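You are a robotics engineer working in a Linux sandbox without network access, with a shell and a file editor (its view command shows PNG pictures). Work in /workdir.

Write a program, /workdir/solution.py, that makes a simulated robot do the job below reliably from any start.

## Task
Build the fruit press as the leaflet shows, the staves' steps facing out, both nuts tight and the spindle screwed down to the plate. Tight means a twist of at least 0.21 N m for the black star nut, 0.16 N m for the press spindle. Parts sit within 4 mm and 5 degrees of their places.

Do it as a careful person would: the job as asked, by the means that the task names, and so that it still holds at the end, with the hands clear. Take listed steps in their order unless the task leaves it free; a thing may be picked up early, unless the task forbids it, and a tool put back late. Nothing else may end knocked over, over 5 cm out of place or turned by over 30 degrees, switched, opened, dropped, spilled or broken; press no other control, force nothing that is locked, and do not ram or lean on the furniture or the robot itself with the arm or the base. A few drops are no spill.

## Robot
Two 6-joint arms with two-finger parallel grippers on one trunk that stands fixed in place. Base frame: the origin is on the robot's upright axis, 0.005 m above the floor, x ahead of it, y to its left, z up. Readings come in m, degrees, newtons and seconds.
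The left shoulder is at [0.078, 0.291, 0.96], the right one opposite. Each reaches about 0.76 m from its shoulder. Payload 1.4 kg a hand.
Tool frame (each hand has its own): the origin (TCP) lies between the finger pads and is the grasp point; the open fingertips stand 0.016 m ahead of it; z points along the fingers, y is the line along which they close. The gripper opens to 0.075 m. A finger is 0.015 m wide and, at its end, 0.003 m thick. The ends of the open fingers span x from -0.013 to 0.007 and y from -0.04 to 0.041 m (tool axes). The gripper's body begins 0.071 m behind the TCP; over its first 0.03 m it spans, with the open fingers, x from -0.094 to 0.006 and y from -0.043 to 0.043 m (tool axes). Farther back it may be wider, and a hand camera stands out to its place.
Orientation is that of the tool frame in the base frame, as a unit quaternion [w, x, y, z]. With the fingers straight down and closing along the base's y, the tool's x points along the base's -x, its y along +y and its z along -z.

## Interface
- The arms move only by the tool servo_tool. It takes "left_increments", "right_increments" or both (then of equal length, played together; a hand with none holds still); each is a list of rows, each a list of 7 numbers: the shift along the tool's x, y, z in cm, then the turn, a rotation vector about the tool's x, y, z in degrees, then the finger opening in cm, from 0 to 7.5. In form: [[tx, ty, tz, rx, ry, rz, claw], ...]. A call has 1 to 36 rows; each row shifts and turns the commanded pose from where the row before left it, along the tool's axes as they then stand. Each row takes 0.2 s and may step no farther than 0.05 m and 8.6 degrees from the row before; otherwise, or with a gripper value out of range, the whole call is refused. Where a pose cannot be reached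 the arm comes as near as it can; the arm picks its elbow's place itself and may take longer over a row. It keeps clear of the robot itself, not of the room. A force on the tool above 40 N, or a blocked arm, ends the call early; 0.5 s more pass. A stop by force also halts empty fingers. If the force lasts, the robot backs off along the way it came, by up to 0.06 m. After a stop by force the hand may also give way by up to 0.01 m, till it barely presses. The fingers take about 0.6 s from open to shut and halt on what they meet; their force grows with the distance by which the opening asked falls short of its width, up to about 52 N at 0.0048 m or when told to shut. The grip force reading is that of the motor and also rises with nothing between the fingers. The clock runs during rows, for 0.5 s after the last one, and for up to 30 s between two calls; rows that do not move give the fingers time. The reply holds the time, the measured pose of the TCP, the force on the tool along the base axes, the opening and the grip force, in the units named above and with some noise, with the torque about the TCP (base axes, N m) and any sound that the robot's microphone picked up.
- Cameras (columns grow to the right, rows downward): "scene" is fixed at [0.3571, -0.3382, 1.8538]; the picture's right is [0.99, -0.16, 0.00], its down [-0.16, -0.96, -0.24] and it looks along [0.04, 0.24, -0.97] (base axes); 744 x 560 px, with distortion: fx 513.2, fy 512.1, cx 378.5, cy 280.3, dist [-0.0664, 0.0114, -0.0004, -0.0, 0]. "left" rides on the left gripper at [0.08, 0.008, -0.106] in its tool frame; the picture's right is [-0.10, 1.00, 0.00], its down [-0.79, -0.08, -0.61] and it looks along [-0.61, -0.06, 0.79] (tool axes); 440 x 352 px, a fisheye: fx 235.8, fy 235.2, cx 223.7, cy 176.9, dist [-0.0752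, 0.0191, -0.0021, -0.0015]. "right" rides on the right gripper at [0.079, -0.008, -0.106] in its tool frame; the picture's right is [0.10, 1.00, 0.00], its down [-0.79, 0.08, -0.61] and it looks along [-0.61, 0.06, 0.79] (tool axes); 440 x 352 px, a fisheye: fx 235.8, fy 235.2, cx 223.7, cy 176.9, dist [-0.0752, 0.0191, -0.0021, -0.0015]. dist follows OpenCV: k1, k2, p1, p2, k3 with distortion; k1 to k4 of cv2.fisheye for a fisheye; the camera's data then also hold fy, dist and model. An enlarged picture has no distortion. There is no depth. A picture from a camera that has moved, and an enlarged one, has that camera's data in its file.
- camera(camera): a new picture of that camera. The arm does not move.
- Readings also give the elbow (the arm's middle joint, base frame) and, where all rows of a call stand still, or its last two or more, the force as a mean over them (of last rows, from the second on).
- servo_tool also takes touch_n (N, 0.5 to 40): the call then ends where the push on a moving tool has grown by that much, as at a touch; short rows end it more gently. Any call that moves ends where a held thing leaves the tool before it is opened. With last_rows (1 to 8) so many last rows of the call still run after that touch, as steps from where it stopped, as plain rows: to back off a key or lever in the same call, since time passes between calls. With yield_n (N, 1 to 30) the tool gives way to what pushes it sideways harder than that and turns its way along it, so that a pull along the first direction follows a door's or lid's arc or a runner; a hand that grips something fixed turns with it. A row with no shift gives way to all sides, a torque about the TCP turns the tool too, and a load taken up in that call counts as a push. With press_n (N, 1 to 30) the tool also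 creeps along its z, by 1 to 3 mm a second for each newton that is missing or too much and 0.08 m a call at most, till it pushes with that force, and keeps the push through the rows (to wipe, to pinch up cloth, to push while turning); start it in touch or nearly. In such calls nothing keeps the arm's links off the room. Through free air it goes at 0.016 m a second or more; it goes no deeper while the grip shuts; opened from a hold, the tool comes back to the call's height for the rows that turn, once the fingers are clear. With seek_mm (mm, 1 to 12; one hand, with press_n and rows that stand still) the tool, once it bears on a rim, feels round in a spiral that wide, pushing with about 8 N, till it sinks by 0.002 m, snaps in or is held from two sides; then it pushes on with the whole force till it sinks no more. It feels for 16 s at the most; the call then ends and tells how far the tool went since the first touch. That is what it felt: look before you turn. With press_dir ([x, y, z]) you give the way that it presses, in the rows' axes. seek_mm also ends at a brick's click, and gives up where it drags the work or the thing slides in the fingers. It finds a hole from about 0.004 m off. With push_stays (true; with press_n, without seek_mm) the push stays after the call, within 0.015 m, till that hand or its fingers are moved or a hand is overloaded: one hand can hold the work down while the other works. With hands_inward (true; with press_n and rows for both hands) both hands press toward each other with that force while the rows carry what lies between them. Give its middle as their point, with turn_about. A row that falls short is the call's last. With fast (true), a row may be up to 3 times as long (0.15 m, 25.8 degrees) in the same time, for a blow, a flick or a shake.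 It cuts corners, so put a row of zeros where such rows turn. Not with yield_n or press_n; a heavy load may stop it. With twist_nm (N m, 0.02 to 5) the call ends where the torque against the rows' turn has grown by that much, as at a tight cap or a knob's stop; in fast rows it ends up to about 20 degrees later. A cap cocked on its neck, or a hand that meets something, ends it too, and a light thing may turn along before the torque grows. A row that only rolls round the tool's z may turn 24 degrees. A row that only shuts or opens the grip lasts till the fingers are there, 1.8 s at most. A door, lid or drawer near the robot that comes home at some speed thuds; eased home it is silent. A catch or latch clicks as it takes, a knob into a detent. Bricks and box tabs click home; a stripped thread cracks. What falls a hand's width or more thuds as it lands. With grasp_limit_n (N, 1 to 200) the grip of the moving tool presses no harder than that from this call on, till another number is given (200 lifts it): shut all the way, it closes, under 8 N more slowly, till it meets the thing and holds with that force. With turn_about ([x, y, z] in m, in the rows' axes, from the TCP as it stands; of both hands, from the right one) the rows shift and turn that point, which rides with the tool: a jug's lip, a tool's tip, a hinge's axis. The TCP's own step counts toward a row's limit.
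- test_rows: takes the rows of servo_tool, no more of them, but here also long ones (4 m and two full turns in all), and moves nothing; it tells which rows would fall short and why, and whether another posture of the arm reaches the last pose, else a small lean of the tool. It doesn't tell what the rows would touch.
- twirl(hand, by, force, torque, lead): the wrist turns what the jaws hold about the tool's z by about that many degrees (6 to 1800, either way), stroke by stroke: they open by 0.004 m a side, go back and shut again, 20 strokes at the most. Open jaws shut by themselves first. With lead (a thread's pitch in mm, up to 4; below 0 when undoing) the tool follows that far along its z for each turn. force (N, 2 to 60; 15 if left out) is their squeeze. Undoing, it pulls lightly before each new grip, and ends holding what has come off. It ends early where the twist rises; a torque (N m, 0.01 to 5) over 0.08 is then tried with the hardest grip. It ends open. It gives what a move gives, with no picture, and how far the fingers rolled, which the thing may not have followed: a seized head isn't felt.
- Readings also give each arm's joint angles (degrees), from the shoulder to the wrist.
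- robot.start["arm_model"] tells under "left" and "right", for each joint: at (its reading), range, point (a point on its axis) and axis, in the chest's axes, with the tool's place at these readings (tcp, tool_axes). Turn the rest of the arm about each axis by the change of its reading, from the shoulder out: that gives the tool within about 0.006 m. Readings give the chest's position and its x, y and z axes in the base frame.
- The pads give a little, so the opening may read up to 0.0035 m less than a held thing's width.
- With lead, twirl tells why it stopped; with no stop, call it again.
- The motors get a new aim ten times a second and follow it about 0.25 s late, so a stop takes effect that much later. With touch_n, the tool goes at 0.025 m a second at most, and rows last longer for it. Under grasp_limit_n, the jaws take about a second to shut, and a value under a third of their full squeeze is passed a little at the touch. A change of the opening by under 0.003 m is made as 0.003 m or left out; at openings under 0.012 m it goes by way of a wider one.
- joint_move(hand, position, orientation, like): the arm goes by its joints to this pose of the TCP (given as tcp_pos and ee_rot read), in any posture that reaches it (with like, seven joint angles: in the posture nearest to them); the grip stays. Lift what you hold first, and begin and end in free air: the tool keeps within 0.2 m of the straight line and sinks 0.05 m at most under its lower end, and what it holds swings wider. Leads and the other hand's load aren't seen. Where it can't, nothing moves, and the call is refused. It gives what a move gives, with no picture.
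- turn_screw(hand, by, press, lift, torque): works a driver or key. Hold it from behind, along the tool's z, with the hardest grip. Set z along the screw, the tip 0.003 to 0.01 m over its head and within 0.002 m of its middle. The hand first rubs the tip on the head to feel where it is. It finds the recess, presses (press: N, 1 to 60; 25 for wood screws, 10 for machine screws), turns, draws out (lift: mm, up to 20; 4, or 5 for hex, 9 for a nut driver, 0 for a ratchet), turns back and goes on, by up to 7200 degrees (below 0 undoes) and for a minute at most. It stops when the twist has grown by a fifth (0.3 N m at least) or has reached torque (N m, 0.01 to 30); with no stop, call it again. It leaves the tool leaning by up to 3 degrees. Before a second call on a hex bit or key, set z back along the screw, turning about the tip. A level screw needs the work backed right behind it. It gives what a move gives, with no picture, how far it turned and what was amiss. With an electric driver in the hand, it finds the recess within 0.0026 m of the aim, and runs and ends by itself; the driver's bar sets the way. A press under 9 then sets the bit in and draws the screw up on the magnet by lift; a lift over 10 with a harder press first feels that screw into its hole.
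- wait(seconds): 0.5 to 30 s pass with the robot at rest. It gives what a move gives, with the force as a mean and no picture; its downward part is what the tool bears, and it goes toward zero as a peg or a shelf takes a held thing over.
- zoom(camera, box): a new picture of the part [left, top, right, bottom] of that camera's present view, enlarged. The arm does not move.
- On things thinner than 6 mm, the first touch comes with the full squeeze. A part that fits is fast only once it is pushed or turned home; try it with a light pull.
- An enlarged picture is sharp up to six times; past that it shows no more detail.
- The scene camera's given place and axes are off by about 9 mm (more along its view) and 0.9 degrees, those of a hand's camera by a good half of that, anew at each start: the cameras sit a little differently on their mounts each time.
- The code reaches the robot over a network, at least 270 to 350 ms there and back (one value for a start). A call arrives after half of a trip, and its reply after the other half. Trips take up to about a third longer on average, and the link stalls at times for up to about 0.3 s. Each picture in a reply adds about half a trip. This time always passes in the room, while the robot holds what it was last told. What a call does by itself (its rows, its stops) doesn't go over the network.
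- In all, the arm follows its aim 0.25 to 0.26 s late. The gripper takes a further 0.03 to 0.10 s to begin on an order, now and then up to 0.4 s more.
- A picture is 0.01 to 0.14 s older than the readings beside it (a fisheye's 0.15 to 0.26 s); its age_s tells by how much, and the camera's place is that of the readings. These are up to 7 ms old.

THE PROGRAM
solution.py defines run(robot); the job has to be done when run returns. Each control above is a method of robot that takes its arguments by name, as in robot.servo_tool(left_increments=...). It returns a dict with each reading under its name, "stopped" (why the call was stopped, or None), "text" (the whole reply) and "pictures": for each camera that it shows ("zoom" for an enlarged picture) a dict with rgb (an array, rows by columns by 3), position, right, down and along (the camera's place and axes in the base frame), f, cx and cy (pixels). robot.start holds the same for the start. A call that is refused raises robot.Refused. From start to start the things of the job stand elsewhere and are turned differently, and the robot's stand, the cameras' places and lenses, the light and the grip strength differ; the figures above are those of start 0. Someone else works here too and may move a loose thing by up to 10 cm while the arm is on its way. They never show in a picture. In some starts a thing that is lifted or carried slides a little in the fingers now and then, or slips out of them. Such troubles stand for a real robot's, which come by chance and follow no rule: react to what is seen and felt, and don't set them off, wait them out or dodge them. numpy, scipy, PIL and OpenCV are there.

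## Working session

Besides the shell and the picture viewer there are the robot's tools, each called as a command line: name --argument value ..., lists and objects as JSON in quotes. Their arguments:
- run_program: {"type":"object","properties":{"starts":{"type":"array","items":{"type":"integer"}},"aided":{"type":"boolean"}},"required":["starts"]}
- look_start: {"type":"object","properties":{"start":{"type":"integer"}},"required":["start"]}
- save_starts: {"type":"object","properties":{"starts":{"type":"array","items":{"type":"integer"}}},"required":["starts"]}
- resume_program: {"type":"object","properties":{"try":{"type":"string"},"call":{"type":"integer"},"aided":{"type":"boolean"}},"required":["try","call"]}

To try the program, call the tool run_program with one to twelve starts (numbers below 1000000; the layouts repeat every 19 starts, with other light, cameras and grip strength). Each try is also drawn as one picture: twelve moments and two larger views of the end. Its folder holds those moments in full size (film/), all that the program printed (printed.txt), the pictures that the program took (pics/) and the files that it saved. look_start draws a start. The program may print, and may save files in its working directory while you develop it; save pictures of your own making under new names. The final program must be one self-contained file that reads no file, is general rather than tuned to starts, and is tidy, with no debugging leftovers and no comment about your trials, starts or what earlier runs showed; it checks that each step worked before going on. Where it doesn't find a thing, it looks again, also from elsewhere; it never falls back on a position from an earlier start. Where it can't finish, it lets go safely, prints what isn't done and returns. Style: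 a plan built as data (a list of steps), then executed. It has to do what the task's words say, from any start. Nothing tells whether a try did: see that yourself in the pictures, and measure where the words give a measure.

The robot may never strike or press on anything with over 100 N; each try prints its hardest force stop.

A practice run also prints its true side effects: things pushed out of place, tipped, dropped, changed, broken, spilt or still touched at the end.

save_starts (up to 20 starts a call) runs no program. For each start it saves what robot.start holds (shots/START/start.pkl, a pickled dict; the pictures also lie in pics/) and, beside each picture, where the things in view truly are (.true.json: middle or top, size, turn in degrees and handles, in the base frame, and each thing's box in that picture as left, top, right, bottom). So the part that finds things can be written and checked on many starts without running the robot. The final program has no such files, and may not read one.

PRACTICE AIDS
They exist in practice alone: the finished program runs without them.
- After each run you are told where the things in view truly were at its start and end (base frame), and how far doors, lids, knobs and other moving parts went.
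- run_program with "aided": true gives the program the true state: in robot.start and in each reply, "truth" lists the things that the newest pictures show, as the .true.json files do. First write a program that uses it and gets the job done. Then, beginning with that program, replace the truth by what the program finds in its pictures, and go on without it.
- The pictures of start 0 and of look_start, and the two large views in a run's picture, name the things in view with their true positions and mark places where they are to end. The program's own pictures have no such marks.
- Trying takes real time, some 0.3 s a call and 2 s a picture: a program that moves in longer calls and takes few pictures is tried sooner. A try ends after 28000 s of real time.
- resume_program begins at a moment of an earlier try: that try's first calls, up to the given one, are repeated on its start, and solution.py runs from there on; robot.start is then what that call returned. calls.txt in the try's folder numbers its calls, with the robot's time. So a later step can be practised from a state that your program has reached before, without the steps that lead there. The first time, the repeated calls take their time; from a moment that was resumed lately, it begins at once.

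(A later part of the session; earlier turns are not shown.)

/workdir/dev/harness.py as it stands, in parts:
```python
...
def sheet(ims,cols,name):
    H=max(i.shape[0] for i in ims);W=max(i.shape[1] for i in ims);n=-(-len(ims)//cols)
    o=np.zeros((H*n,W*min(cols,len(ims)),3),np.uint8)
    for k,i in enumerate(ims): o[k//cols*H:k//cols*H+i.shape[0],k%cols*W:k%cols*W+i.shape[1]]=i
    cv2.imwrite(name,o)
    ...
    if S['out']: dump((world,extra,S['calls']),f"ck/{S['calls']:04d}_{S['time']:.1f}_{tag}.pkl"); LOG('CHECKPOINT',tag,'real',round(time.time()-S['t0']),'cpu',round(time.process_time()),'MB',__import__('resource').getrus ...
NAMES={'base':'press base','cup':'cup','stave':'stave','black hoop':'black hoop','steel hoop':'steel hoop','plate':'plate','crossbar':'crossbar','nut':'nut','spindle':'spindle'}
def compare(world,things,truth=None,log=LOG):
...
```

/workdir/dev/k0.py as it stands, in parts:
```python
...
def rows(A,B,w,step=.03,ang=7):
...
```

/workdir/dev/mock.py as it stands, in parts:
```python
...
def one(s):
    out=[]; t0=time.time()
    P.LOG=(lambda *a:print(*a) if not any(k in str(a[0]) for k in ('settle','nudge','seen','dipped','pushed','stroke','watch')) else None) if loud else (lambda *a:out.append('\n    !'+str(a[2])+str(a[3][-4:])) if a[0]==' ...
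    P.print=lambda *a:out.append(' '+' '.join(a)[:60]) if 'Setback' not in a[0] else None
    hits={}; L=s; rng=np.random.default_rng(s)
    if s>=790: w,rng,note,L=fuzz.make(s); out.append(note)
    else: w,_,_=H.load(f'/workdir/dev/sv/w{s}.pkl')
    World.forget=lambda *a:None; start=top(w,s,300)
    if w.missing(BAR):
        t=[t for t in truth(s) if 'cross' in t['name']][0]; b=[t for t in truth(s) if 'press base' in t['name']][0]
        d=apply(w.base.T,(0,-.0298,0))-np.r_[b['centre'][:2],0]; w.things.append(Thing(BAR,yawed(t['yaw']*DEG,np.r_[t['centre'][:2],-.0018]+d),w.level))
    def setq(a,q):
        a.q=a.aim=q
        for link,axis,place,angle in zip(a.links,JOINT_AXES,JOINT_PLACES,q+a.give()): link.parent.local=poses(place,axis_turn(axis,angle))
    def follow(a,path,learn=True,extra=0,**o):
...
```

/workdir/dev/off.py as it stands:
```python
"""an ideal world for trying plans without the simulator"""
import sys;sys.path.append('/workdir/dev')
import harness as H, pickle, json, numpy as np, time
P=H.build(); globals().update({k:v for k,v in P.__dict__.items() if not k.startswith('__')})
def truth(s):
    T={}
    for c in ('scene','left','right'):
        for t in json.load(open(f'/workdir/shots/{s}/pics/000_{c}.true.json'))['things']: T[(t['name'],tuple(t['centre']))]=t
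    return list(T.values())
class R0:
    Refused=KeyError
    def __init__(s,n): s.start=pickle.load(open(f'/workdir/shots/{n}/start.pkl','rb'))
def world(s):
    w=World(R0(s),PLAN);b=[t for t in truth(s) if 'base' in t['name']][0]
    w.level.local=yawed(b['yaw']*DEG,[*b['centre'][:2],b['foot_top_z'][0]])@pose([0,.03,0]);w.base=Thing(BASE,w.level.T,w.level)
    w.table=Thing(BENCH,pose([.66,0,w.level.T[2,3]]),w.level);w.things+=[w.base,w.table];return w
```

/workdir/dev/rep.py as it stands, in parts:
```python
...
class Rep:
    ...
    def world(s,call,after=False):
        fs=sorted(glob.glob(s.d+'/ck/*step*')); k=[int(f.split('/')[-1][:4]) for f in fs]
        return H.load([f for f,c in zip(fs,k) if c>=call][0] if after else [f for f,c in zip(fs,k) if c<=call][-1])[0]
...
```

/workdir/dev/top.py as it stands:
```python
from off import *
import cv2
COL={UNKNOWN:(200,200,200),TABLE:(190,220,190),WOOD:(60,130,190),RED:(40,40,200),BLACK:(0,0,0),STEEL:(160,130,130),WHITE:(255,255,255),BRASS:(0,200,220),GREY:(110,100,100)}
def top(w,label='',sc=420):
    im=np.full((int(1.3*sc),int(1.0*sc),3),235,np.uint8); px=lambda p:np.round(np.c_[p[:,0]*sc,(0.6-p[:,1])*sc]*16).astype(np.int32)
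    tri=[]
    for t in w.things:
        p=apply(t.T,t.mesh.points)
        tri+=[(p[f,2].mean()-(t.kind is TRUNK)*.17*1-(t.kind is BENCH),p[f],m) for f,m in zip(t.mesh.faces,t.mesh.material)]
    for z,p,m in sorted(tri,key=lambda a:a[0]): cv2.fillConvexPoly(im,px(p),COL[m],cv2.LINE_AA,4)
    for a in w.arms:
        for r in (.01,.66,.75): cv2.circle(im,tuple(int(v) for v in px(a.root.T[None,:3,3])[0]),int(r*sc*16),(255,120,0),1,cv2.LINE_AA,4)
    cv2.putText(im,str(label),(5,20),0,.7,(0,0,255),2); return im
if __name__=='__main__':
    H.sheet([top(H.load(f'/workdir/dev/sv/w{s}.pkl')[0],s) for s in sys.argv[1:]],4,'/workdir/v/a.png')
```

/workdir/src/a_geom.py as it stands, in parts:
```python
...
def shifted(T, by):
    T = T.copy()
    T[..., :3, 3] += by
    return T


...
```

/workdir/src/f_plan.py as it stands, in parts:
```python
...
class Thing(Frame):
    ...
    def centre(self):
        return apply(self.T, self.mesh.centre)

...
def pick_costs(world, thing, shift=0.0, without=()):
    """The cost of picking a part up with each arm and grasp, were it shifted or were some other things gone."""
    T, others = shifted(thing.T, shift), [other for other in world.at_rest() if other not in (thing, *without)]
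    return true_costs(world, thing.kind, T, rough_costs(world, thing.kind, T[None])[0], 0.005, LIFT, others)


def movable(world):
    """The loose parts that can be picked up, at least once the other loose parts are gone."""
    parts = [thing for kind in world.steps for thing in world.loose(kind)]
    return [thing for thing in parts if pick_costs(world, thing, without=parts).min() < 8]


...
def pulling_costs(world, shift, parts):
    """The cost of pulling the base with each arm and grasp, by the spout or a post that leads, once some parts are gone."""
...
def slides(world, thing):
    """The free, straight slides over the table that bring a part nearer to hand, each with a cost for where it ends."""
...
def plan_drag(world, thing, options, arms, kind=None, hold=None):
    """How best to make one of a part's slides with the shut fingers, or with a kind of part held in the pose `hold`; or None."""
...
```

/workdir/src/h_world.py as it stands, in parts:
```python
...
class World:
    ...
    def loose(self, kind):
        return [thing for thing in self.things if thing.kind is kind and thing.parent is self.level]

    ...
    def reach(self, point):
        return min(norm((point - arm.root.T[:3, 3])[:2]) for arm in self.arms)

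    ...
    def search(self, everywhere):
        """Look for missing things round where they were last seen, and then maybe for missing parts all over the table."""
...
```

```bash
cd /workdir && cat runs/04[3-8]_*/log.txt | grep gripped | sed 's/black hoop/bh/; s/steel hoop/sh/' | awk '{k=$4" "sprintf("%.1f",$6); v=$7; if($8>0.5){bad[k]++} n[k]++; if($8<0.5){if(!(k in lo)||v<lo[k])lo[k]=v; if(v>hi[k])hi[k]=v}} END{for(k in n) printf "%s n=%d ok %.1f..%.1f bad %d\n",k,n[k],lo[k],hi[k],bad[k]}' | sort; python - <<'E'
import sys; sys.path.append('dev')
from rep import *
for run,calls in (('048_start1053',(897,968,1042,1200)),('048_start1055',(800,865,1000)),('048_start1057',(800,870,1005))):
    r=Rep(run)
    for c in calls:
        w=r.world(c); print(run,c,[ (t.kind.name,t.centre()*1000) for t in w.things if t.kind in (BLACK_HOOP,)])
E
for s in 1053 1055 1057; do echo $s; grep "drag" runs/048_start$s/log.txt | awk '{k=$1; l[k]=$0} END{for(k in l) print l[k]}' | sort -t[ -k2 -n | sed 's/  */ /g; s/\(\.[0-9][0-9]\)[0-9]*/\1/g'; done
```

```text
bh 3.0 n=36 ok 3.2..3.6 bad 0
bh 9.2 n=63 ok 9.4..9.8 bad 0
crossbar 26.0 n=32 ok 23.5..25.5 bad 0
crossbar 30.0 n=13 ok 29.6..30.0 bad 0
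cup 56.0 n=63 ok 54.6..55.5 bad 0
nut 27.7 n=111 ok 26.6..27.0 bad 0
plate 26.0 n=116 ok 24.6..25.2 bad 0
sh 2.6 n=29 ok 2.6..4.4 bad 0
sh 8.6 n=87 ok 9.1..9.7 bad 16
spindle 11.2 n=1 ok 10.3..10.3 bad 0
spindle 12.0 n=19 ok 10.0..14.9 bad 7
spindle 41.0 n=48 ok 40.3..40.9 bad 0
stave 32.0 n=1 ok 0.0..0.0 bad 1
stave 36.0 n=273 ok 34.7..35.3 bad 0
stave 36.5 n=19 ok 34.7..35.2 bad 1
stave 8.5 n=383 ok 6.7..7.7 bad 1
048_start1053 897 [('black hoop', array([881.64,  96.61, 744.99]))]
048_start1053 968 [('black hoop', array([874.37, 113.76, 744.94]))]
048_start1053 1042 [('black hoop', array([866.26, 134.07, 745.01]))]
048_start1053 1200 [('black hoop', array([866.26, 134.07, 745.01]))]
048_start1055 800 [('black hoop', array([811.2 , 428.84, 752.41]))]
048_start1055 865 [('black hoop', array([716.78, 409.13, 752.3 ]))]
048_start1055 1000 [('black hoop', array([598.32,  54.76, 829.63]))]
048_start1057 800 [('black hoop', array([889.3 , -43.59, 743.43]))]
048_start1057 870 [('black hoop', array([856.34, -36.86, 743.75]))]
048_start1057 1005 [('black hoop', array([ 285.93, -656.3 ,  743.74]))]
1053
[642 1202] drag left plate 3.71 0.62 [-103.92 60. 0. ] 0.0 12 32 [-23.56 87.27 38.17 -17.38 9.03 101.91]
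[716 1357] drag left steel hoop 5.66 0.64 [-112.76 41.04 0. ] 8.31 14 0 [-26.84 73.01 48.64 -4.6 -12.34 -7.34]
[868 1609] drag left plate 10.42 6.30 [-54.72 150.35 0. ] -0.0 26 -32 [ -8.63 79.81 40.08 -11.56 1.39 -50.37]
[909 1702] drag left plate 10.43 6.30 [-54.72 150.35 0. ] 0.0 40 0 [-11.77 88.01 44.84 -36.66 17.68 76.08]
[928 1744] TROUBLE the black hoop round the staves' feet the black hoop is not where it was expected ['run:86', 'insert:325', 'fetch:189', 'take:173', 'free_part:118', 'draw_near:102', 'rake_near:93', 'drag_near:75', 'drag:65', 'see:57']
[968 1813] drag left plate 9.93 6.23 [-47.88 131.56 0. ] -0.0 26 -32 [ -7.35 75.89 48.92 -16.1 1.24 -50.35]
[982 1869] drag left plate 10.77 6.23 [-47.88 131.56 0. ] 0.0 40 0 [ -9.76 90.12 39.3 -32.75 28.59 77.42]
[1002 1912] TROUBLE the black hoop round the staves' feet the black hoop is not where it was expected ['run:86', 'insert:325', 'fetch:189', 'take:173', 'free_part:118', 'draw_near:102', 'rake_near:93', 'drag_near:75', 'drag:65', 'see:57']
[1042 1977] drag left plate 9.33 6.13 [-41.04 112.76 0. ] 0.0 26 0 [ -3.25 83.85 31.6 -0.73 3.79 -74. ]
[1056 2026] drag left plate 7.92 6.13 [-41.04 112.76 0. ] 0.0 26 0 [ -8.04 80.31 45.27 -16.23 -19.32 -82.48]
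1055
[755 1268] drag left plate 2.71 1.98 [-157.57 -27.78 0. ] 0.0 17 0 [13.48 62.29 60.21 3.77 28.92 70.68]
[798 1382] drag left plate 2.34 1.98 [-157.57 -27.78 0. ] 0.0 12 0 [ 8.84 66.85 53.95 -5.57 -0.52 1.59]
[818 1420] TROUBLE the black hoop round the staves' feet the black hoop is not where it was expected ['run:86', 'insert:325', 'fetch:189', 'take:173', 'free_part:118', 'draw_near:102', 'rake_near:93', 'drag_near:75', 'drag:65', 'see:57']
[964 1639] drag right plate 2.78 2.06 [-160. 0. 0.] 0.0 17 0 [ 1.98 62.78 65.71 -16.72 -17.02 -60.69]
[1008 1758] drag right plate 2.78 2.06 [-160. 0. 0.] 0.0 17 0 [ 6.59 62.14 71.24 -22.88 5.54 -50.13]
1057
[759 1140] drag left plate 17.78 13.15 [-150.35 54.72 0. ] 0.0 26 0 [-23.83 97.37 25.03 -28.48 -18.62 -76.13]
[799 1238] drag left plate 17.37 13.14 [-150.35 54.72 0. ] 0.0 26 0 [-24.38 96.25 26.73 -29.11 -19.36 -76.24]
[821 1284] TROUBLE the black hoop round the staves' feet the black hoop is not where it was expected ['run:86', 'insert:325', 'fetch:189', 'take:173', 'free_part:118', 'draw_near:102', 'rake_near:93', 'drag_near:75', 'drag:65', 'see:57']
[863 1355] drag left plate 13.48 12.18 [-138.56 80. 0. ] 0.0 17 0 [-23.64 80.25 38.64 -5.64 -17.2 -82.78]
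[875 1412] drag left plate 13.41 12.29 [-157.57 27.78 0. ] 0.0 17 0 [ -23.45 81.15 42.11 -11.43 -6.35 -102.62]
[897 1457] drag left plate 5.32 4.6 [-39.39 -6.95 0. ] 0.0 17 0 [-33.45 60.13 56.61 17.93 -22.37 -48.29]
```

```bash
cd /workdir && cat runs/04[3-8]_*/log.txt | grep "gripped spindle" | awk '$6<20{printf "%d/%d:%.1f ", $5/22, $5%22, $7}'; echo; sed -n 1,58p src/b_models.py; python - <<'E'
import sys; sys.path.append('dev')
from rep import *
# elbow at grips and least elbow while approaching
import collections
out=[]
for d in sorted(glob.glob('/workdir/runs/04[678]_*')):
    r=Rep(d.split('/')[-1]); low=[]
    for c,(n,rest,_) in r.rows.items():
        if n!='servo_tool': continue
        hand='right' if 'right' in rest[:12] else 'left'
        m=re.search(hand+r'_joint angles: (\[[^\]]*\])',rest)
        if m and (e:=ast.literal_eval(m[1])[3])<25: low.append((c,e))
    if low: print(d[-13:],len(low),[(c,e) for c,e in low][:12])
E
```

```text
15/0:14.9 9/20:10.3 16/2:10.3 16/0:10.3 14/1:14.3 15/16:10.0 13/20:14.5 14/17:14.4 15/16:10.1 14/3:14.9 14/0:15.0 14/2:15.0 14/3:15.0 13/21:15.0 14/4:15.0 14/5:15.0 13/21:15.0 14/6:14.7 14/15:13.5 14/17:13.9 


# ---------------------------------------------------------------- the things (sizes in mm)

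# Sections of a finger in the tool's frame: z, x from, x to, inner face, outer face.
FINGER = np.array([(16, -5.2, 5.0, 0, 2.0), (13.5, -9.3, 7.3, 0, 2.2), (2, -18.4, 6.9, 0, 4.3), (-12, -31.1, 6.9, 0.7, 6.7),
                   (-24, -41.7, 7.2, 1.3, 11.3), (-36, -52.8, 7.2, 2.0, 16.3), (-48, -72.3, 6.8, 2.9, 21.9),
                   (-60, -89.5, 5.1, 3.5, 24.6)])
PAD = np.array([(x, 0, z) for z in range(-8, 17) for x in range(-20, 8)
                if np.interp(-z, -FINGER[:, 0], FINGER[:, 1]) <= x <= np.interp(-z, -FINGER[:, 0], FINGER[:, 2])]) * MM
LEANS = np.arange(-24, 85, 6) * DEG
UPRIGHT, CENTRE = pose(), [(0, 0)]
ROUND, FLATS = range(0, 360, 15), np.arange(22.5, 360, 45)
MAKESHIFT = 2.5  # the cost from which a grasp serves to move a part about, but not to fit it
PASSING = 3.2  # the cost from which a grasp turns into another one as the fingers shut


def tipped(degrees, x, z, spin=0.0):
    """A resting pose, tipped over about the y axis."""
    return pose(np.array([x, 0, z]) * MM, degrees * DEG * Y) @ yawed(spin * DEG)


def grips(places, headings, low, depth, width, cost=0.0, rest=UPRIGHT, short=0):
    """Grasps from above of a part in one of its resting poses, the fingertips `low` over its foot."""
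    found = []
    for place, heading, lean in itertools.product(places, headings, LEANS):
        R = tool_axes(0, lean)
        pad = PAD @ R.T
        patch = pad[pad[:, 2] < pad[:, 2].min() + depth * MM]
        tool = pose([-patch[:, 0].mean() - short * MM, 0, low * MM - pad[:, 2].min()], R)
        found.append((inv(rest) @ yawed(heading * DEG, np.r_[place, 0] * MM) @ tool, width * MM, cost))
    return found


def turning_grips(headings, leans, height, width):
    """Grasps at unusual leans, by which a part that has tipped over can be turned back."""
    return [(poses(height * MM * Z, tool_axes(heading * DEG, lean * DEG)) @ pose(-13 * MM * Z), width * MM, MAKESHIFT)
            for heading in headings for lean in leans]


class Kind:
    """A sort of thing: how it looks, the room it takes, how it can lie and how it can be held.

    Half a turn about one of the axes `flips` leaves it looking much the same.
    """

    def __init__(self, name, solids, bulk, turns=1, mass=0.0, grasps=(), rests=(UPRIGHT,), squeeze=200, flips=()):
        self.name, self.mesh, self.bulk, self.turns = name, Mesh(solids), bulk, turns
        self.mass, self.rests, self.squeeze = mass, rests, squeeze
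        self.flips = [turn_about(self.mesh.centre, np.pi * axis) for axis in flips]
        points, faces = self.mesh.scatter(3000)
        self.skin = points[spread_out(points, int(np.clip(self.mesh.radius * 1100, 30, 120)))]
        normals, materials = self.mesh.normals[faces], self.mesh.material[faces]
        exposed = self.distance(points + np.array([9, 16, 28, 45])[:, None, None] * MM * (normals + Z / 2)).min(0) > -MM
        vague = np.isin(materials, (UNKNOWN, STEEL) if RED in materials else UNKNOWN)
        shown = np.flatnonzero(exposed & (normals[:, 2] > -0.4) & ~vague)[:len(self.skin) + 20]
        self.samples = (points - 1.5 * MM * normals)[shown], normals[shown], materials[shown]
        self.grasps, self.widths, self.costs = (np.array([g[k] for g in grasps]) for k in range(3))
046_start1025 1 [(726, 21.4)]
046_start1029 20 [(444, 23.9), (445, 20.5), (446, 22.4), (447, 22.7), (448, 21.8), (449, 22.6), (450, 22.8), (451, 22.7), (452, 21.2), (454, 24.0), (455, 23.0), (457, 24.9)]
046_start1034 1 [(566, 21.4)]
046_start2003 3 [(132, 22.8), (1575, 18.0), (1583, 17.9)]
047_start1044 3 [(782, 23.7), (1318, 23.5), (1332, 23.6)]
047_start1045 4 [(970, 23.9), (974, 21.2), (975, 22.9), (1388, 18.4)]
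048_start1048 38 [(411, 19.6), (412, 23.4), (413, 16.8), (414, 20.4), (415, 22.7), (416, 21.8), (417, 18.7), (418, 18.9), (420, 16.5), (421, 23.5), (422, 24.2), (423, 24.3)]
048_start1052 27 [(1872, 19.1), (1873, 20.0), (1874, 22.7), (1875, 22.6), (1876, 21.1), (1877, 20.7), (1878, 20.9), (1879, 19.9), (1880, 19.5), (1884, 18.5), (1885, 18.1), (1886, 22.0)]
048_start1054 2 [(994, 23.5), (1002, 23.4)]
048_start1057 1 [(813, 22.3)]
```

```bash
cd /workdir && ./lr 048_start1052 1825 1990 | awk '/settle/{n++; if(n%5) next} {print}' | head -48; cat -n src/j_screw.py | sed -n 48,90p
```

```text
1833 seen [-1.7 2.01 16.11 0.05 0.81 0.08] 0.98 |5x 3 (0.59, 225) (0.69, 619)
1834 settle [2.25 1.92 15.77 0.99 -0.63 0.08] 6.84
1839 settle [2.26 1.34 16.19 0.8 -0.62 0.37] 6.86
1847 seen [-2.09 1.73 16.01 -0.02 0.91 -1.09] 0.91 |5x 3 (0.59, 223) (0.69, 623)
1848 pushed 0 [-2.57 0.78 15.76 -0.12 0.41 0.35]
1854 seen [-2.46 1.45 16.02 0.13 0.55 0.83] 0.89 |6x 3 (0.53, 232) (0.66, 620)
1860 seen [-2.48 1.56 16.09 0.12 0.74 1.13] 0.83 |6x 3 (0.54, 230) (0.67, 623)
1867 seen [-2.56 1.39 15.91 -0.08 0.97 1.36] 0.83 |6x 3 (0.53, 229) (0.66, 621)
1867 started [0.09 inf inf inf inf inf inf inf inf inf inf inf inf] [26.82 53.69 36.98 30.39 -25.44 -11.9 ] [-2.56 1.39 15.91 -0.08 0.97 1.36]
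1871 seen [-2.53 1.41 15.84 -0.12 1.26 -0.09] 0.82 |2x 3 (0.57, 266) (0.65, 624)
1874 settle [0.63 0.88 15.58 1.5 -0.56 0.18] 6.34
1879 settle [-1.38 3.75 14.9 1.77 -0.6 0.97] 7.46
1883 seen [-2.69 1.79 16.06 -0.27 1.22 -0.7 ] 0.68 |2x 3 (0.57, 301) (0.58, 618)
1886 settle [-2.46 2.17 14.17 1.16 -0.29 0.25] 6.89
1891 settle [0.76 1.04 14.6 0.87 -0.38 0.34] 5.93
1897 seen [-1.9 1.39 17.06 -0.52 -0.76 -1.06] 0.93 |4x 3 (0.6, 233) (0.65, 621)
1901 settle [-4.76 -1.17 11.64 -0.46 0.36 0.93] 7.58
1911 seen [-2.19 1.66 16.92 -0.59 -0.83 -0.51] 0.90 |5x 3 (0.59, 254) (0.61, 627)
1911 settle [-4.08 -1.27 11.79 -0.53 0.29 0.52] 7.08
1916 settle [-4.7 -0.42 11.93 -0.07 0.21 1.19] 7.48
1925 seen [-3.07 1.33 16.57 -0.88 -0.77 -0.39] 0.90 |6x 3 (0.61, 264) (0.56, 623)
1926 pushed 0 [-0.58 -1.38 18.12 -1.12 -0.89 -0.33]
1932 seen [-2.32 1.37 16.07 -0.78 -0.24 -0.36] 0.86 |5x 3 (0.28, 336) (0.59, 622)
1938 seen [-2.13 1.58 16.13 -0.53 -0.24 -0.52] 0.78 |5x 3 (0.62, 252) (0.58, 617)
1945 seen [-1.23 2.06 16.24 -0.57 -0.66 -0.27] 0.79 |5x 3 (0.61, 251) (0.59, 617)
1945 started [inf inf inf inf inf inf inf inf inf inf inf inf inf] [27.05 62.88 17.69 41.62 -23.52 -11.92] [-1.23 2.06 16.24 -0.57 -0.66 -0.27]
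1955 Setback with the spindle in its thread: the spindle does not sit in the fingers |23x 3 (0.34, 219) (0.35, 574)
1955 TROUBLE the spindle in its thread the spindle does not sit in the fingers ['run:86', 'start_thread:74', 'look:222', 'inspect:102']
1966 settle [4.54 -3.19 4.04 -0.38 -2.03 -1.36] 2.72
1985 CHECKPOINT step17 real 5626 cpu 211 MB 369 |2x 1 (0.74, 235)
1985 plan spindle 0.07 [(0), (12)] right 148 lean 66 3
    48	    arm.follow(path, False, np.array([arm.strain(-press * Z, (0, 0, 0), q) for q in path]))
    49	
    50	
    51	def start_thread(world, step):
    52	    """Set the part on its thread and give it a first turn."""
    53	    (entry, play), = step.gates
    54	    places = free_places_of(world, step)
    55	    cramped = sum(np.minimum(rough_costs(world, step.kind, world.base.T @ places @ yawed(-turn * DEG, step.thread * MM * Z)), 2) for turn in (20, 50))
    56	    fitting = fetch(world, step.kind, places, [(entry + 25) * MM * Z, step.thread * MM * Z], cramped.reshape(len(places), -1))
    57	    arm, thing = fitting.arm, fitting.thing
    58	    for _ in range(6):
    59	        fitting.line_up(entry * MM, play, step.degrees)
    60	        fitting.dip(max(entry - 6, step.thread - 0.6) * MM)
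    61	        if entry - 6 > step.thread:
    62	            fitting.work_down(step.thread * MM)
    63	        fitting.look(0.004)
    64	        yaws = -np.arange(0, 65, 5) * DEG
    65	        costs = swing_costs(arm, thing, holding(arm, on_axis(thing, thing.off()[2], yaws)), [*world.things, Shadow(world.other(arm), 0.04)])
    66	        stroke(arm, thing, yaws[np.cumprod(costs[1:] < max(1.5, costs[0] + 0.5)).sum()], step.pitch, press=2)
    67	        fitting.look(0.004)
    68	        LOG("  started", costs, arm.q / DEG, thing.off() / np.repeat([MM, DEG], 3))  # DEV
    69	        if thing.off()[2] < (step.thread + 1.6) * MM and norm(thing.off()[:2]) < 0.0018:
    70	            fitting.release(thing.off()[2])
    71	            fitting.look(0.004)
    72	            return arm.lift(0.025)
    73	        arm.glide(fitting.tool_at((entry + 12) * MM * Z), 0.004, False)
    74	        fitting.look(0.008)
    75	    raise Trouble(f"the {thing.kind.name} does not take its thread")
    76	
    77	
    78	def tighten(world, step):
    79	    """Turn a started part down, stroke by stroke, till it holds back well over the torque asked.
    80	
    81	    The squeeze is limited so that the fingers slip, or are pried apart by the flats, before the thread is overloaded.
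    82	    """
    83	    thing = next(thing for thing in world.fitted(step.kind) if not thing.tight)
    84	    cost, arm, grasp, low, high = best_swing(world, thing, world.things)
    85	    if cost == np.inf:
    86	        raise Hopeless(f"no hand has room to turn the {thing.kind.name}")
    87	    fitting, width, pitch = Fitting(world, arm, thing), thing.kind.widths[0], step.pitch * MM
    88	
    89	    def next_hold():
    90	        yaw = high + min(wrap(thing.off()[5] - high + 15 * DEG, FLAT) - 15 * DEG, 2 * DEG)
```

```bash
cd /workdir && ./lr 048_start1052 1740 1826 settle | head -30; cat -n src/j_screw.py | sed -n '1,47p;90,129p'
```

```text
1741 seen [0.33 2.64 16.3 0.45 -0.8 -0.95] 0.69 |2x 3 (0.57, 295) (0.67, 622)
1748 seen [-0.94 2.28 16.22 0.65 0.47 -5.04] 0.89 |5x 3 (0.6, 216) (0.72, 619)
1748 started [0.01 0. inf inf inf inf inf inf inf inf inf inf inf] [27.66 45.38 55.3 15.92 -23.3 -8.71] [-0.94 2.28 16.22 0.65 0.47 -5.04]
1752 seen [2.28 3.51 42.51 -0.4 -1.36 1.39] 0.55 |2x 3 (0.6, 285) (0.71, 658)
1764 seen [1.03 1. 34.18 0.24 -0.23 0.73] 0.46 |2x 3 (0.57, 330) (0.68, 659)
1769 seen [0.3 -0.15 32.81 0.07 -0.11 0.57] 0.46 |2x 3 (0.56, 331) (0.66, 657)
1770 dipped [0.35 -0.5 25.43 0.6 0.28 0.55]
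1771 dipped [0.78 -0.1 25.03 0.65 0.29 0.58]
1772 pushed 0 [0.48 1.2 24.78 0.78 -0.78 -0.28]
1778 seen [0.9 0.76 25.08 0.94 -0.52 -0.25] 0.66 |6x 3 (0.54, 226) (0.68, 646)
1779 pushed 1 [-0.73 2.27 15.77 0.52 -0.28 0.84]
1782 seen [-1.9 1.97 16.03 0.54 1.13 1.06] 0.71 |2x 3 (0.61, 288) (0.68, 637)
1785 seen [-2.32 1.88 16.03 0.42 1.54 1.33] 0.64 |2x 3 (0.61, 304) (0.65, 634)
1789 seen [-0.32 2.66 16.63 0.23 0.34 -8.62] 0.81 |2x 3 (0.57, 291) (0.68, 603)
1789 started [0. 0. 0. inf inf inf inf inf inf inf inf inf inf] [28.69 43.78 58.3 13.5 -18.2 -5.27] [-0.32 2.66 16.63 0.23 0.34 -8.62]
1793 seen [-1.86 1.86 16.27 0.15 1.05 0.35] 0.79 |2x 3 (0.59, 269) (0.67, 633)
1808 seen [-2.29 1.45 16.05 0.02 0.77 0.97] 0.99 |6x 3 (0.57, 220) (0.7, 630)
1819 seen [-1.59 2.18 16.05 0.12 1.33 0.21] 0.8 |2x 3 (0.56, 298) (0.66, 621)
     1	
     2	
     3	# ---------------------------------------------------------------- screwing: the leaning hand swings round like a spanner
     4	
     5	FLAT = 45 * DEG
     6	
     7	
     8	def on_axis(thing, height, yaw):
     9	    return thing.place.T @ yawed(yaw, np.multiply.outer(height, Z))
    10	
    11	
    12	def swing_costs(arm, thing, tools, obstacles):
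    13	    q, others = arm.solve(tools), [other for other in obstacles if other is not thing]
    14	    return np.where(clearance(arm, q, others, thing.kind.widths[0] + 0.016) > 0.001, awkwardness(q), np.inf)
    15	
    16	
    17	def best_swing(world, thing, obstacles):
    18	    """The easiest long strokes on a part: their cost, the arm, the grasp and the range of yaws."""
    19	    yaws, options = np.arange(0, 360, 5) * DEG, []
    20	    for arm, grasp in itertools.product(world.arms, thing.kind.grasps[4:len(LEANS)]):
    21	        cost = np.max([swing_costs(arm, thing, on_axis(thing, z, yaws) @ grasp, obstacles) for z in (0, thing.off()[2] + 0.02)], 0)
    22	        for count in (10, 19, 28):
    23	            worst = ndimage.maximum_filter1d(cost, count, mode="wrap", origin=-(count // 2))
    24	            low = yaws[worst.argmin()]
    25	            options.append((worst.min() + 25 / count, arm, grasp, low, low + yaws[count - 1]))
    26	    return min(options, key=first)
    27	
    28	
    29	def screwing_cost(world):
    30	    """A cost that is high where a nut or the spindle will be hard to turn, with the base where it stands."""
    31	    built, total = [thing for thing in world.things if thing.kind not in world.steps], 0
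    32	    for kind, step in world.steps.items():
    33	        for place in {tuple(T[:3, 3]): T for T in step.places}.values():
    34	            built.append(Thing(kind, world.base.T @ shifted(place, step.thread * MM * Z), None))
    35	            built[-1].place = Frame(place, world.base)
    36	            if step.thread:
    37	                cost, _, grasp, *_ = best_swing(world, built[-1], built)
    38	                total += np.interp(cost, (1.3, 2.6, 4), (0, 8, 50)) + np.interp(np.arccos(-grasp[2, 2]) / DEG, (66, 78, 84), (0, 6, 45))
    39	    return total
    40	
    41	
    42	def stroke(arm, thing, angle, pitch=0.0, press=0.0):
    43	    """Turn the tool about a part's thread, following its pitch (mm)."""
    44	    axis = thing.place.T
    45	    yaws = np.linspace(0, angle, int(abs(angle) / (6.5 * DEG)) + 2)
    46	    yaws = np.r_[yaws[1] / 2, yaws[1:-1], angle - yaws[1] / 2, angle - yaws[1] / 5, angle]
    47	    path = arm.toward(on_axis(thing, yaws * pitch * MM / (2 * np.pi), yaws) @ inv(axis) @ arm.tool.T)
    90	        yaw = high + min(wrap(thing.off()[5] - high + 15 * DEG, FLAT) - 15 * DEG, 2 * DEG)
    91	        return on_axis(thing, thing.off()[2], yaw) @ grasp
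    92	
    93	    def still_to_swing():
    94	        return wrap(bearing((inv(thing.place.T) @ arm.tool.T @ inv(grasp))[:3, 0]) - low)
    95	
    96	    arm.grip(width + 0.016)
    97	    fitting.come(shifted(next_hold(), 0.02 * Z), arm.solve(on_axis(thing, thing.off()[2] / 2, np.linspace(low, high, 5)) @ grasp))
    98	    arm.glide(next_hold())
    99	    reckoned, strained = thing.off()[2], 0
   100	    for count in range(70):
   101	        arm.settle(next_hold(), tolerance((3, 3, 2), (3, 3, 6)))
   102	        arm.regain()
   103	        arm.grip(0, np.clip(2 - reckoned / pitch, 0.5, 1.45) / width)
   104	        if abs(arm.width - width) > 0.004:
   105	            raise Trouble(f"the fingers did not close properly on the {thing.kind.name}")
   106	        height, rest, narrowest = thing.off()[2], still_to_swing(), arm.width
   107	        while rest > DEG and not thing.tight:
   108	            angle = min(max((reckoned / pitch - 0.35) * 2 * np.pi, 11 * DEG), rest)
   109	            stroke(arm, thing, -angle, step.pitch, press=2 * (count < 2))
   110	            advance = angle / (2 * np.pi) * pitch
   111	            rest, height, reckoned, narrowest = rest - angle, height - advance, reckoned - advance, min(narrowest, arm.width)
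   112	            if height < 0.002:
   113	                strained += arm.torque[2] > step.torque + 0.18
   114	                thing.tight = strained > 2 or arm.width > narrowest + 0.0011
   115	            LOG("  stroke", count, angle / DEG, height / MM, reckoned / MM, arm.torque, arm.width / MM)  # DEV
   116	        thing.put(on_axis(thing, height, low + still_to_swing()), world.base)
   117	        world.belief.reset(thing, (0.3, 0.3, 1), (0.3, 0.3, 3))
   118	        arm.grip(width + 0.016)
   119	        if thing.tight:
   120	            arm.lift(0.025)
   121	            world.belief.loosen(world.base, (1, 1, 0), (0, 0, 1))
   122	            return fitting.look(0.004)
   123	        stroke(arm, thing, high - low - still_to_swing())
   124	        if count % 3 == 0:
   125	            fitting.look(0.003)
   126	            reckoned += (thing.off()[2] - reckoned) / 2
   127	            if thing.off()[2] > reckoned + 0.002:
   128	                break
   129	    raise Trouble(f"the {thing.kind.name} does not get tight")
```

```bash
cd /workdir && cat dev/ed.py && python - <<'E'
import sys; sys.path.append('dev')
from rep import *
from top import top
import time
r=Rep('048_start1048')
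for c in (399,492):
    w=r.world(c); a=w.arms[1] if w.arms[1].hand=='right' else w.arms[0]
    print(c,'root',a.root.T[:3,3]*1000,'short',a.shortfall.local[:3,3]/a.stretch*1000)
r=Rep('048_start1051'); ims=[]
for c in (156,721):
    w=r.world(c); ims.append(top(w,c,520))
    s=max(w.loose(STAVE),key=lambda t:t.T[0,3]); print(s.centre(), w.reach(s.centre()))
    print('pick w/o all',pick_costs(w,s,without=[t for t in w.things if t is not w.table]).min())
    print('slides',[(round(c,1),sh*1000) for c,sh in slides(w,s)][:4])
    w.things=[t for t in w.things if t is not w.base and t.parent is not w.base]
    print('slides w/o base',[(round(c,1),sh*1000) for c,sh in slides(w,s)][:4])
H.sheet(ims,2,'/workdir/v/a.png')
E
```

```text
def sub(f,a,b):
    f='/workdir/src/'+f if '/' not in f else f
    s=open(f).read(); assert s.count(a)==1,(f,a,s.count(a)); open(f,'w').write(s.replace(a,b))
def between(f,a,b,new):
    f='/workdir/src/'+f; s=open(f).read(); i=s.index(a); j=s.index(b,i) if b else len(s); open(f,'w').write(s[:i]+new+s[j:])
399 root [  74.66 -299.27  957.12] short [-20.14  -5.96  -4.36]
492 root [  74.58 -299.29  957.2 ] short [-12.1  -10.21  -1.38]
[ 0.83 -0.34  0.77] 0.7686239813003686
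pick w/o all inf
slides [(np.float64(4.6), array([-27.78, 157.57,   0.  ])), (np.float64(8.5), array([-24.31, 137.87,   0.  ]))]
slides w/o base [(np.float64(0.2), array([-75.18,  27.36,   0.  ])), (np.float64(0.3), array([-76.6 ,  64.28,   0.  ])), (np.float64(0.3), array([-86.6,  50. ,   0. ])), (np.float64(0.3), array([-86.6, -50. ,   0. ]))]
[ 0.83 -0.34  0.78] 0.7686438897991276
pick w/o all inf
slides [(np.float64(4.8), array([-27.78, 157.57,   0.  ])), (np.float64(8.5), array([-24.31, 137.87,   0.  ]))]
slides w/o base [(np.float64(0.2), array([-75.18,  27.36,   0.  ])), (np.float64(0.3), array([-76.6 ,  64.28,   0.  ])), (np.float64(0.3), array([-86.6,  50. ,   0. ])), (np.float64(0.3), array([-86.6, -50. ,   0. ]))]
```

View /workdir/v/a.png

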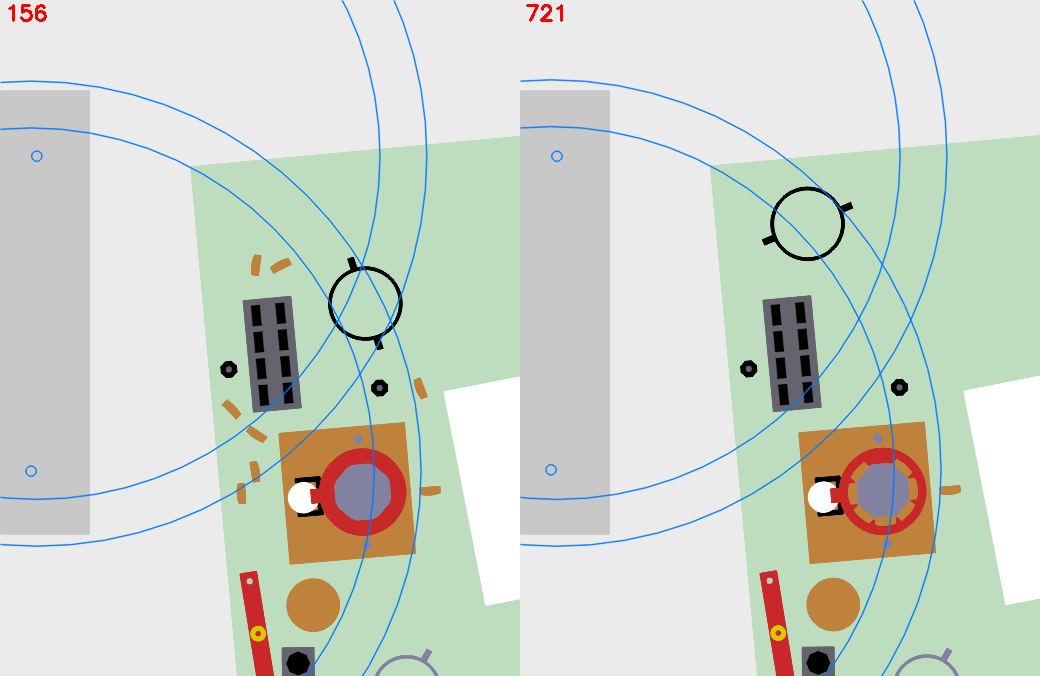

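```bash
cd /workdir && cat > /tmp/e1.py <<'E'
import sys; sys.path.append('/workdir/dev')
from rep import *
import time
P=sys.modules[plan_drag.__module__] if plan_drag.__module__ in sys.modules else None
plan_drag.__globals__['LOG']=lambda *a:None
r=Rep('048_start1051'); c=int(sys.argv[1]); w=r.world(c)
s=max(w.loose(STAVE),key=lambda t:t.T[0,3]); home=w.base.T.copy(); ev=list(w.things)
for sh in ((-68,18),(-97,26),(-100,-9),(-71,-71),(-42,-91),(-134,-12),(-96,-95),(-57,-122)):
    t=time.time(); sh=np.r_[sh,0]*MM
    w.base.put(home,w.level); w.things=ev
    pc=pulling_costs(w,sh,movable(w)).min()
    w.base.put(shifted(home,.9*sh),w.level)
    w.things=[t_ for t_ in ev if t_ is s or t_ not in w.loose(STAVE)]
    o=slides(w,s); res=[]
    for kind,n in [(BLACK_HOOP,13),(BLACK_HOOP,17),(PLATE,10),(PLATE,len(PLATE.grasps)//2+8),(None,0)]:
        p=plan_drag(w,s,o[:8],w.arms[1:],kind,kind and inv(kind.grasps[n])); res.append(p and round(p.cost,1))
    print(c,sh*1000,round(pc,1),len(o),o and round(o[0][0],1),res,round(time.time()-t,1),flush=True)
E
(timeout 100 python /tmp/e1.py 156 > /tmp/a1 2>&1 &  timeout 100 python /tmp/e1.py 721 > /tmp/a2 2>&1; wait); sed 's/np.float64//g' /tmp/a1 /tmp/a2
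```

```text
156 [-68.  18.   0.] -0.7 44 1.1 [None, None, None, None, None] 13.6
156 [-97.  26.   0.] -0.7 52 0.7 [None, None, None, None, None] 13.3
156 [-100.   -9.    0.] -0.7 50 2.9 [None, None, None, None, None] 13.6
156 [-71. -71.   0.] -0.7 46 0.6 [None, (8.3), None, None, None] 13.5
156 [-42. -91.   0.] -0.7 38 0.6 [None, (8.7), None, None, None] 13.6
156 [-134.  -12.    0.] -0.7 64 0.4 [None, None, None, None, None] 12.5
156 [-96. -95.   0.] -0.7 52 0.4 [None, (5.1), (4.3), None, None] 10.8
156 [ -57. -122.    0.] -0.7 50 0.3 [None, (5.0), (5.8), (2.7), None] 7.6
721 [-68.  18.   0.] -0.7 43 1.1 [None, None, None, None, None] 14.2
721 [-97.  26.   0.] -0.7 47 0.7 [None, None, None, None, None] 13.6
721 [-100.   -9.    0.] -0.7 47 2.9 [None, None, None, None, None] 14.0
721 [-71. -71.   0.] -0.7 46 0.6 [None, (8.4), None, None, None] 13.6
721 [-42. -91.   0.] -0.7 39 0.5 [None, (8.8), None, None, None] 14.0
721 [-134.  -12.    0.] -0.7 54 1.9 [None, None, None, None, None] 13.2
721 [-96. -95.   0.] -0.7 52 0.4 [None, (5.2), None, None, None] 12.4
```

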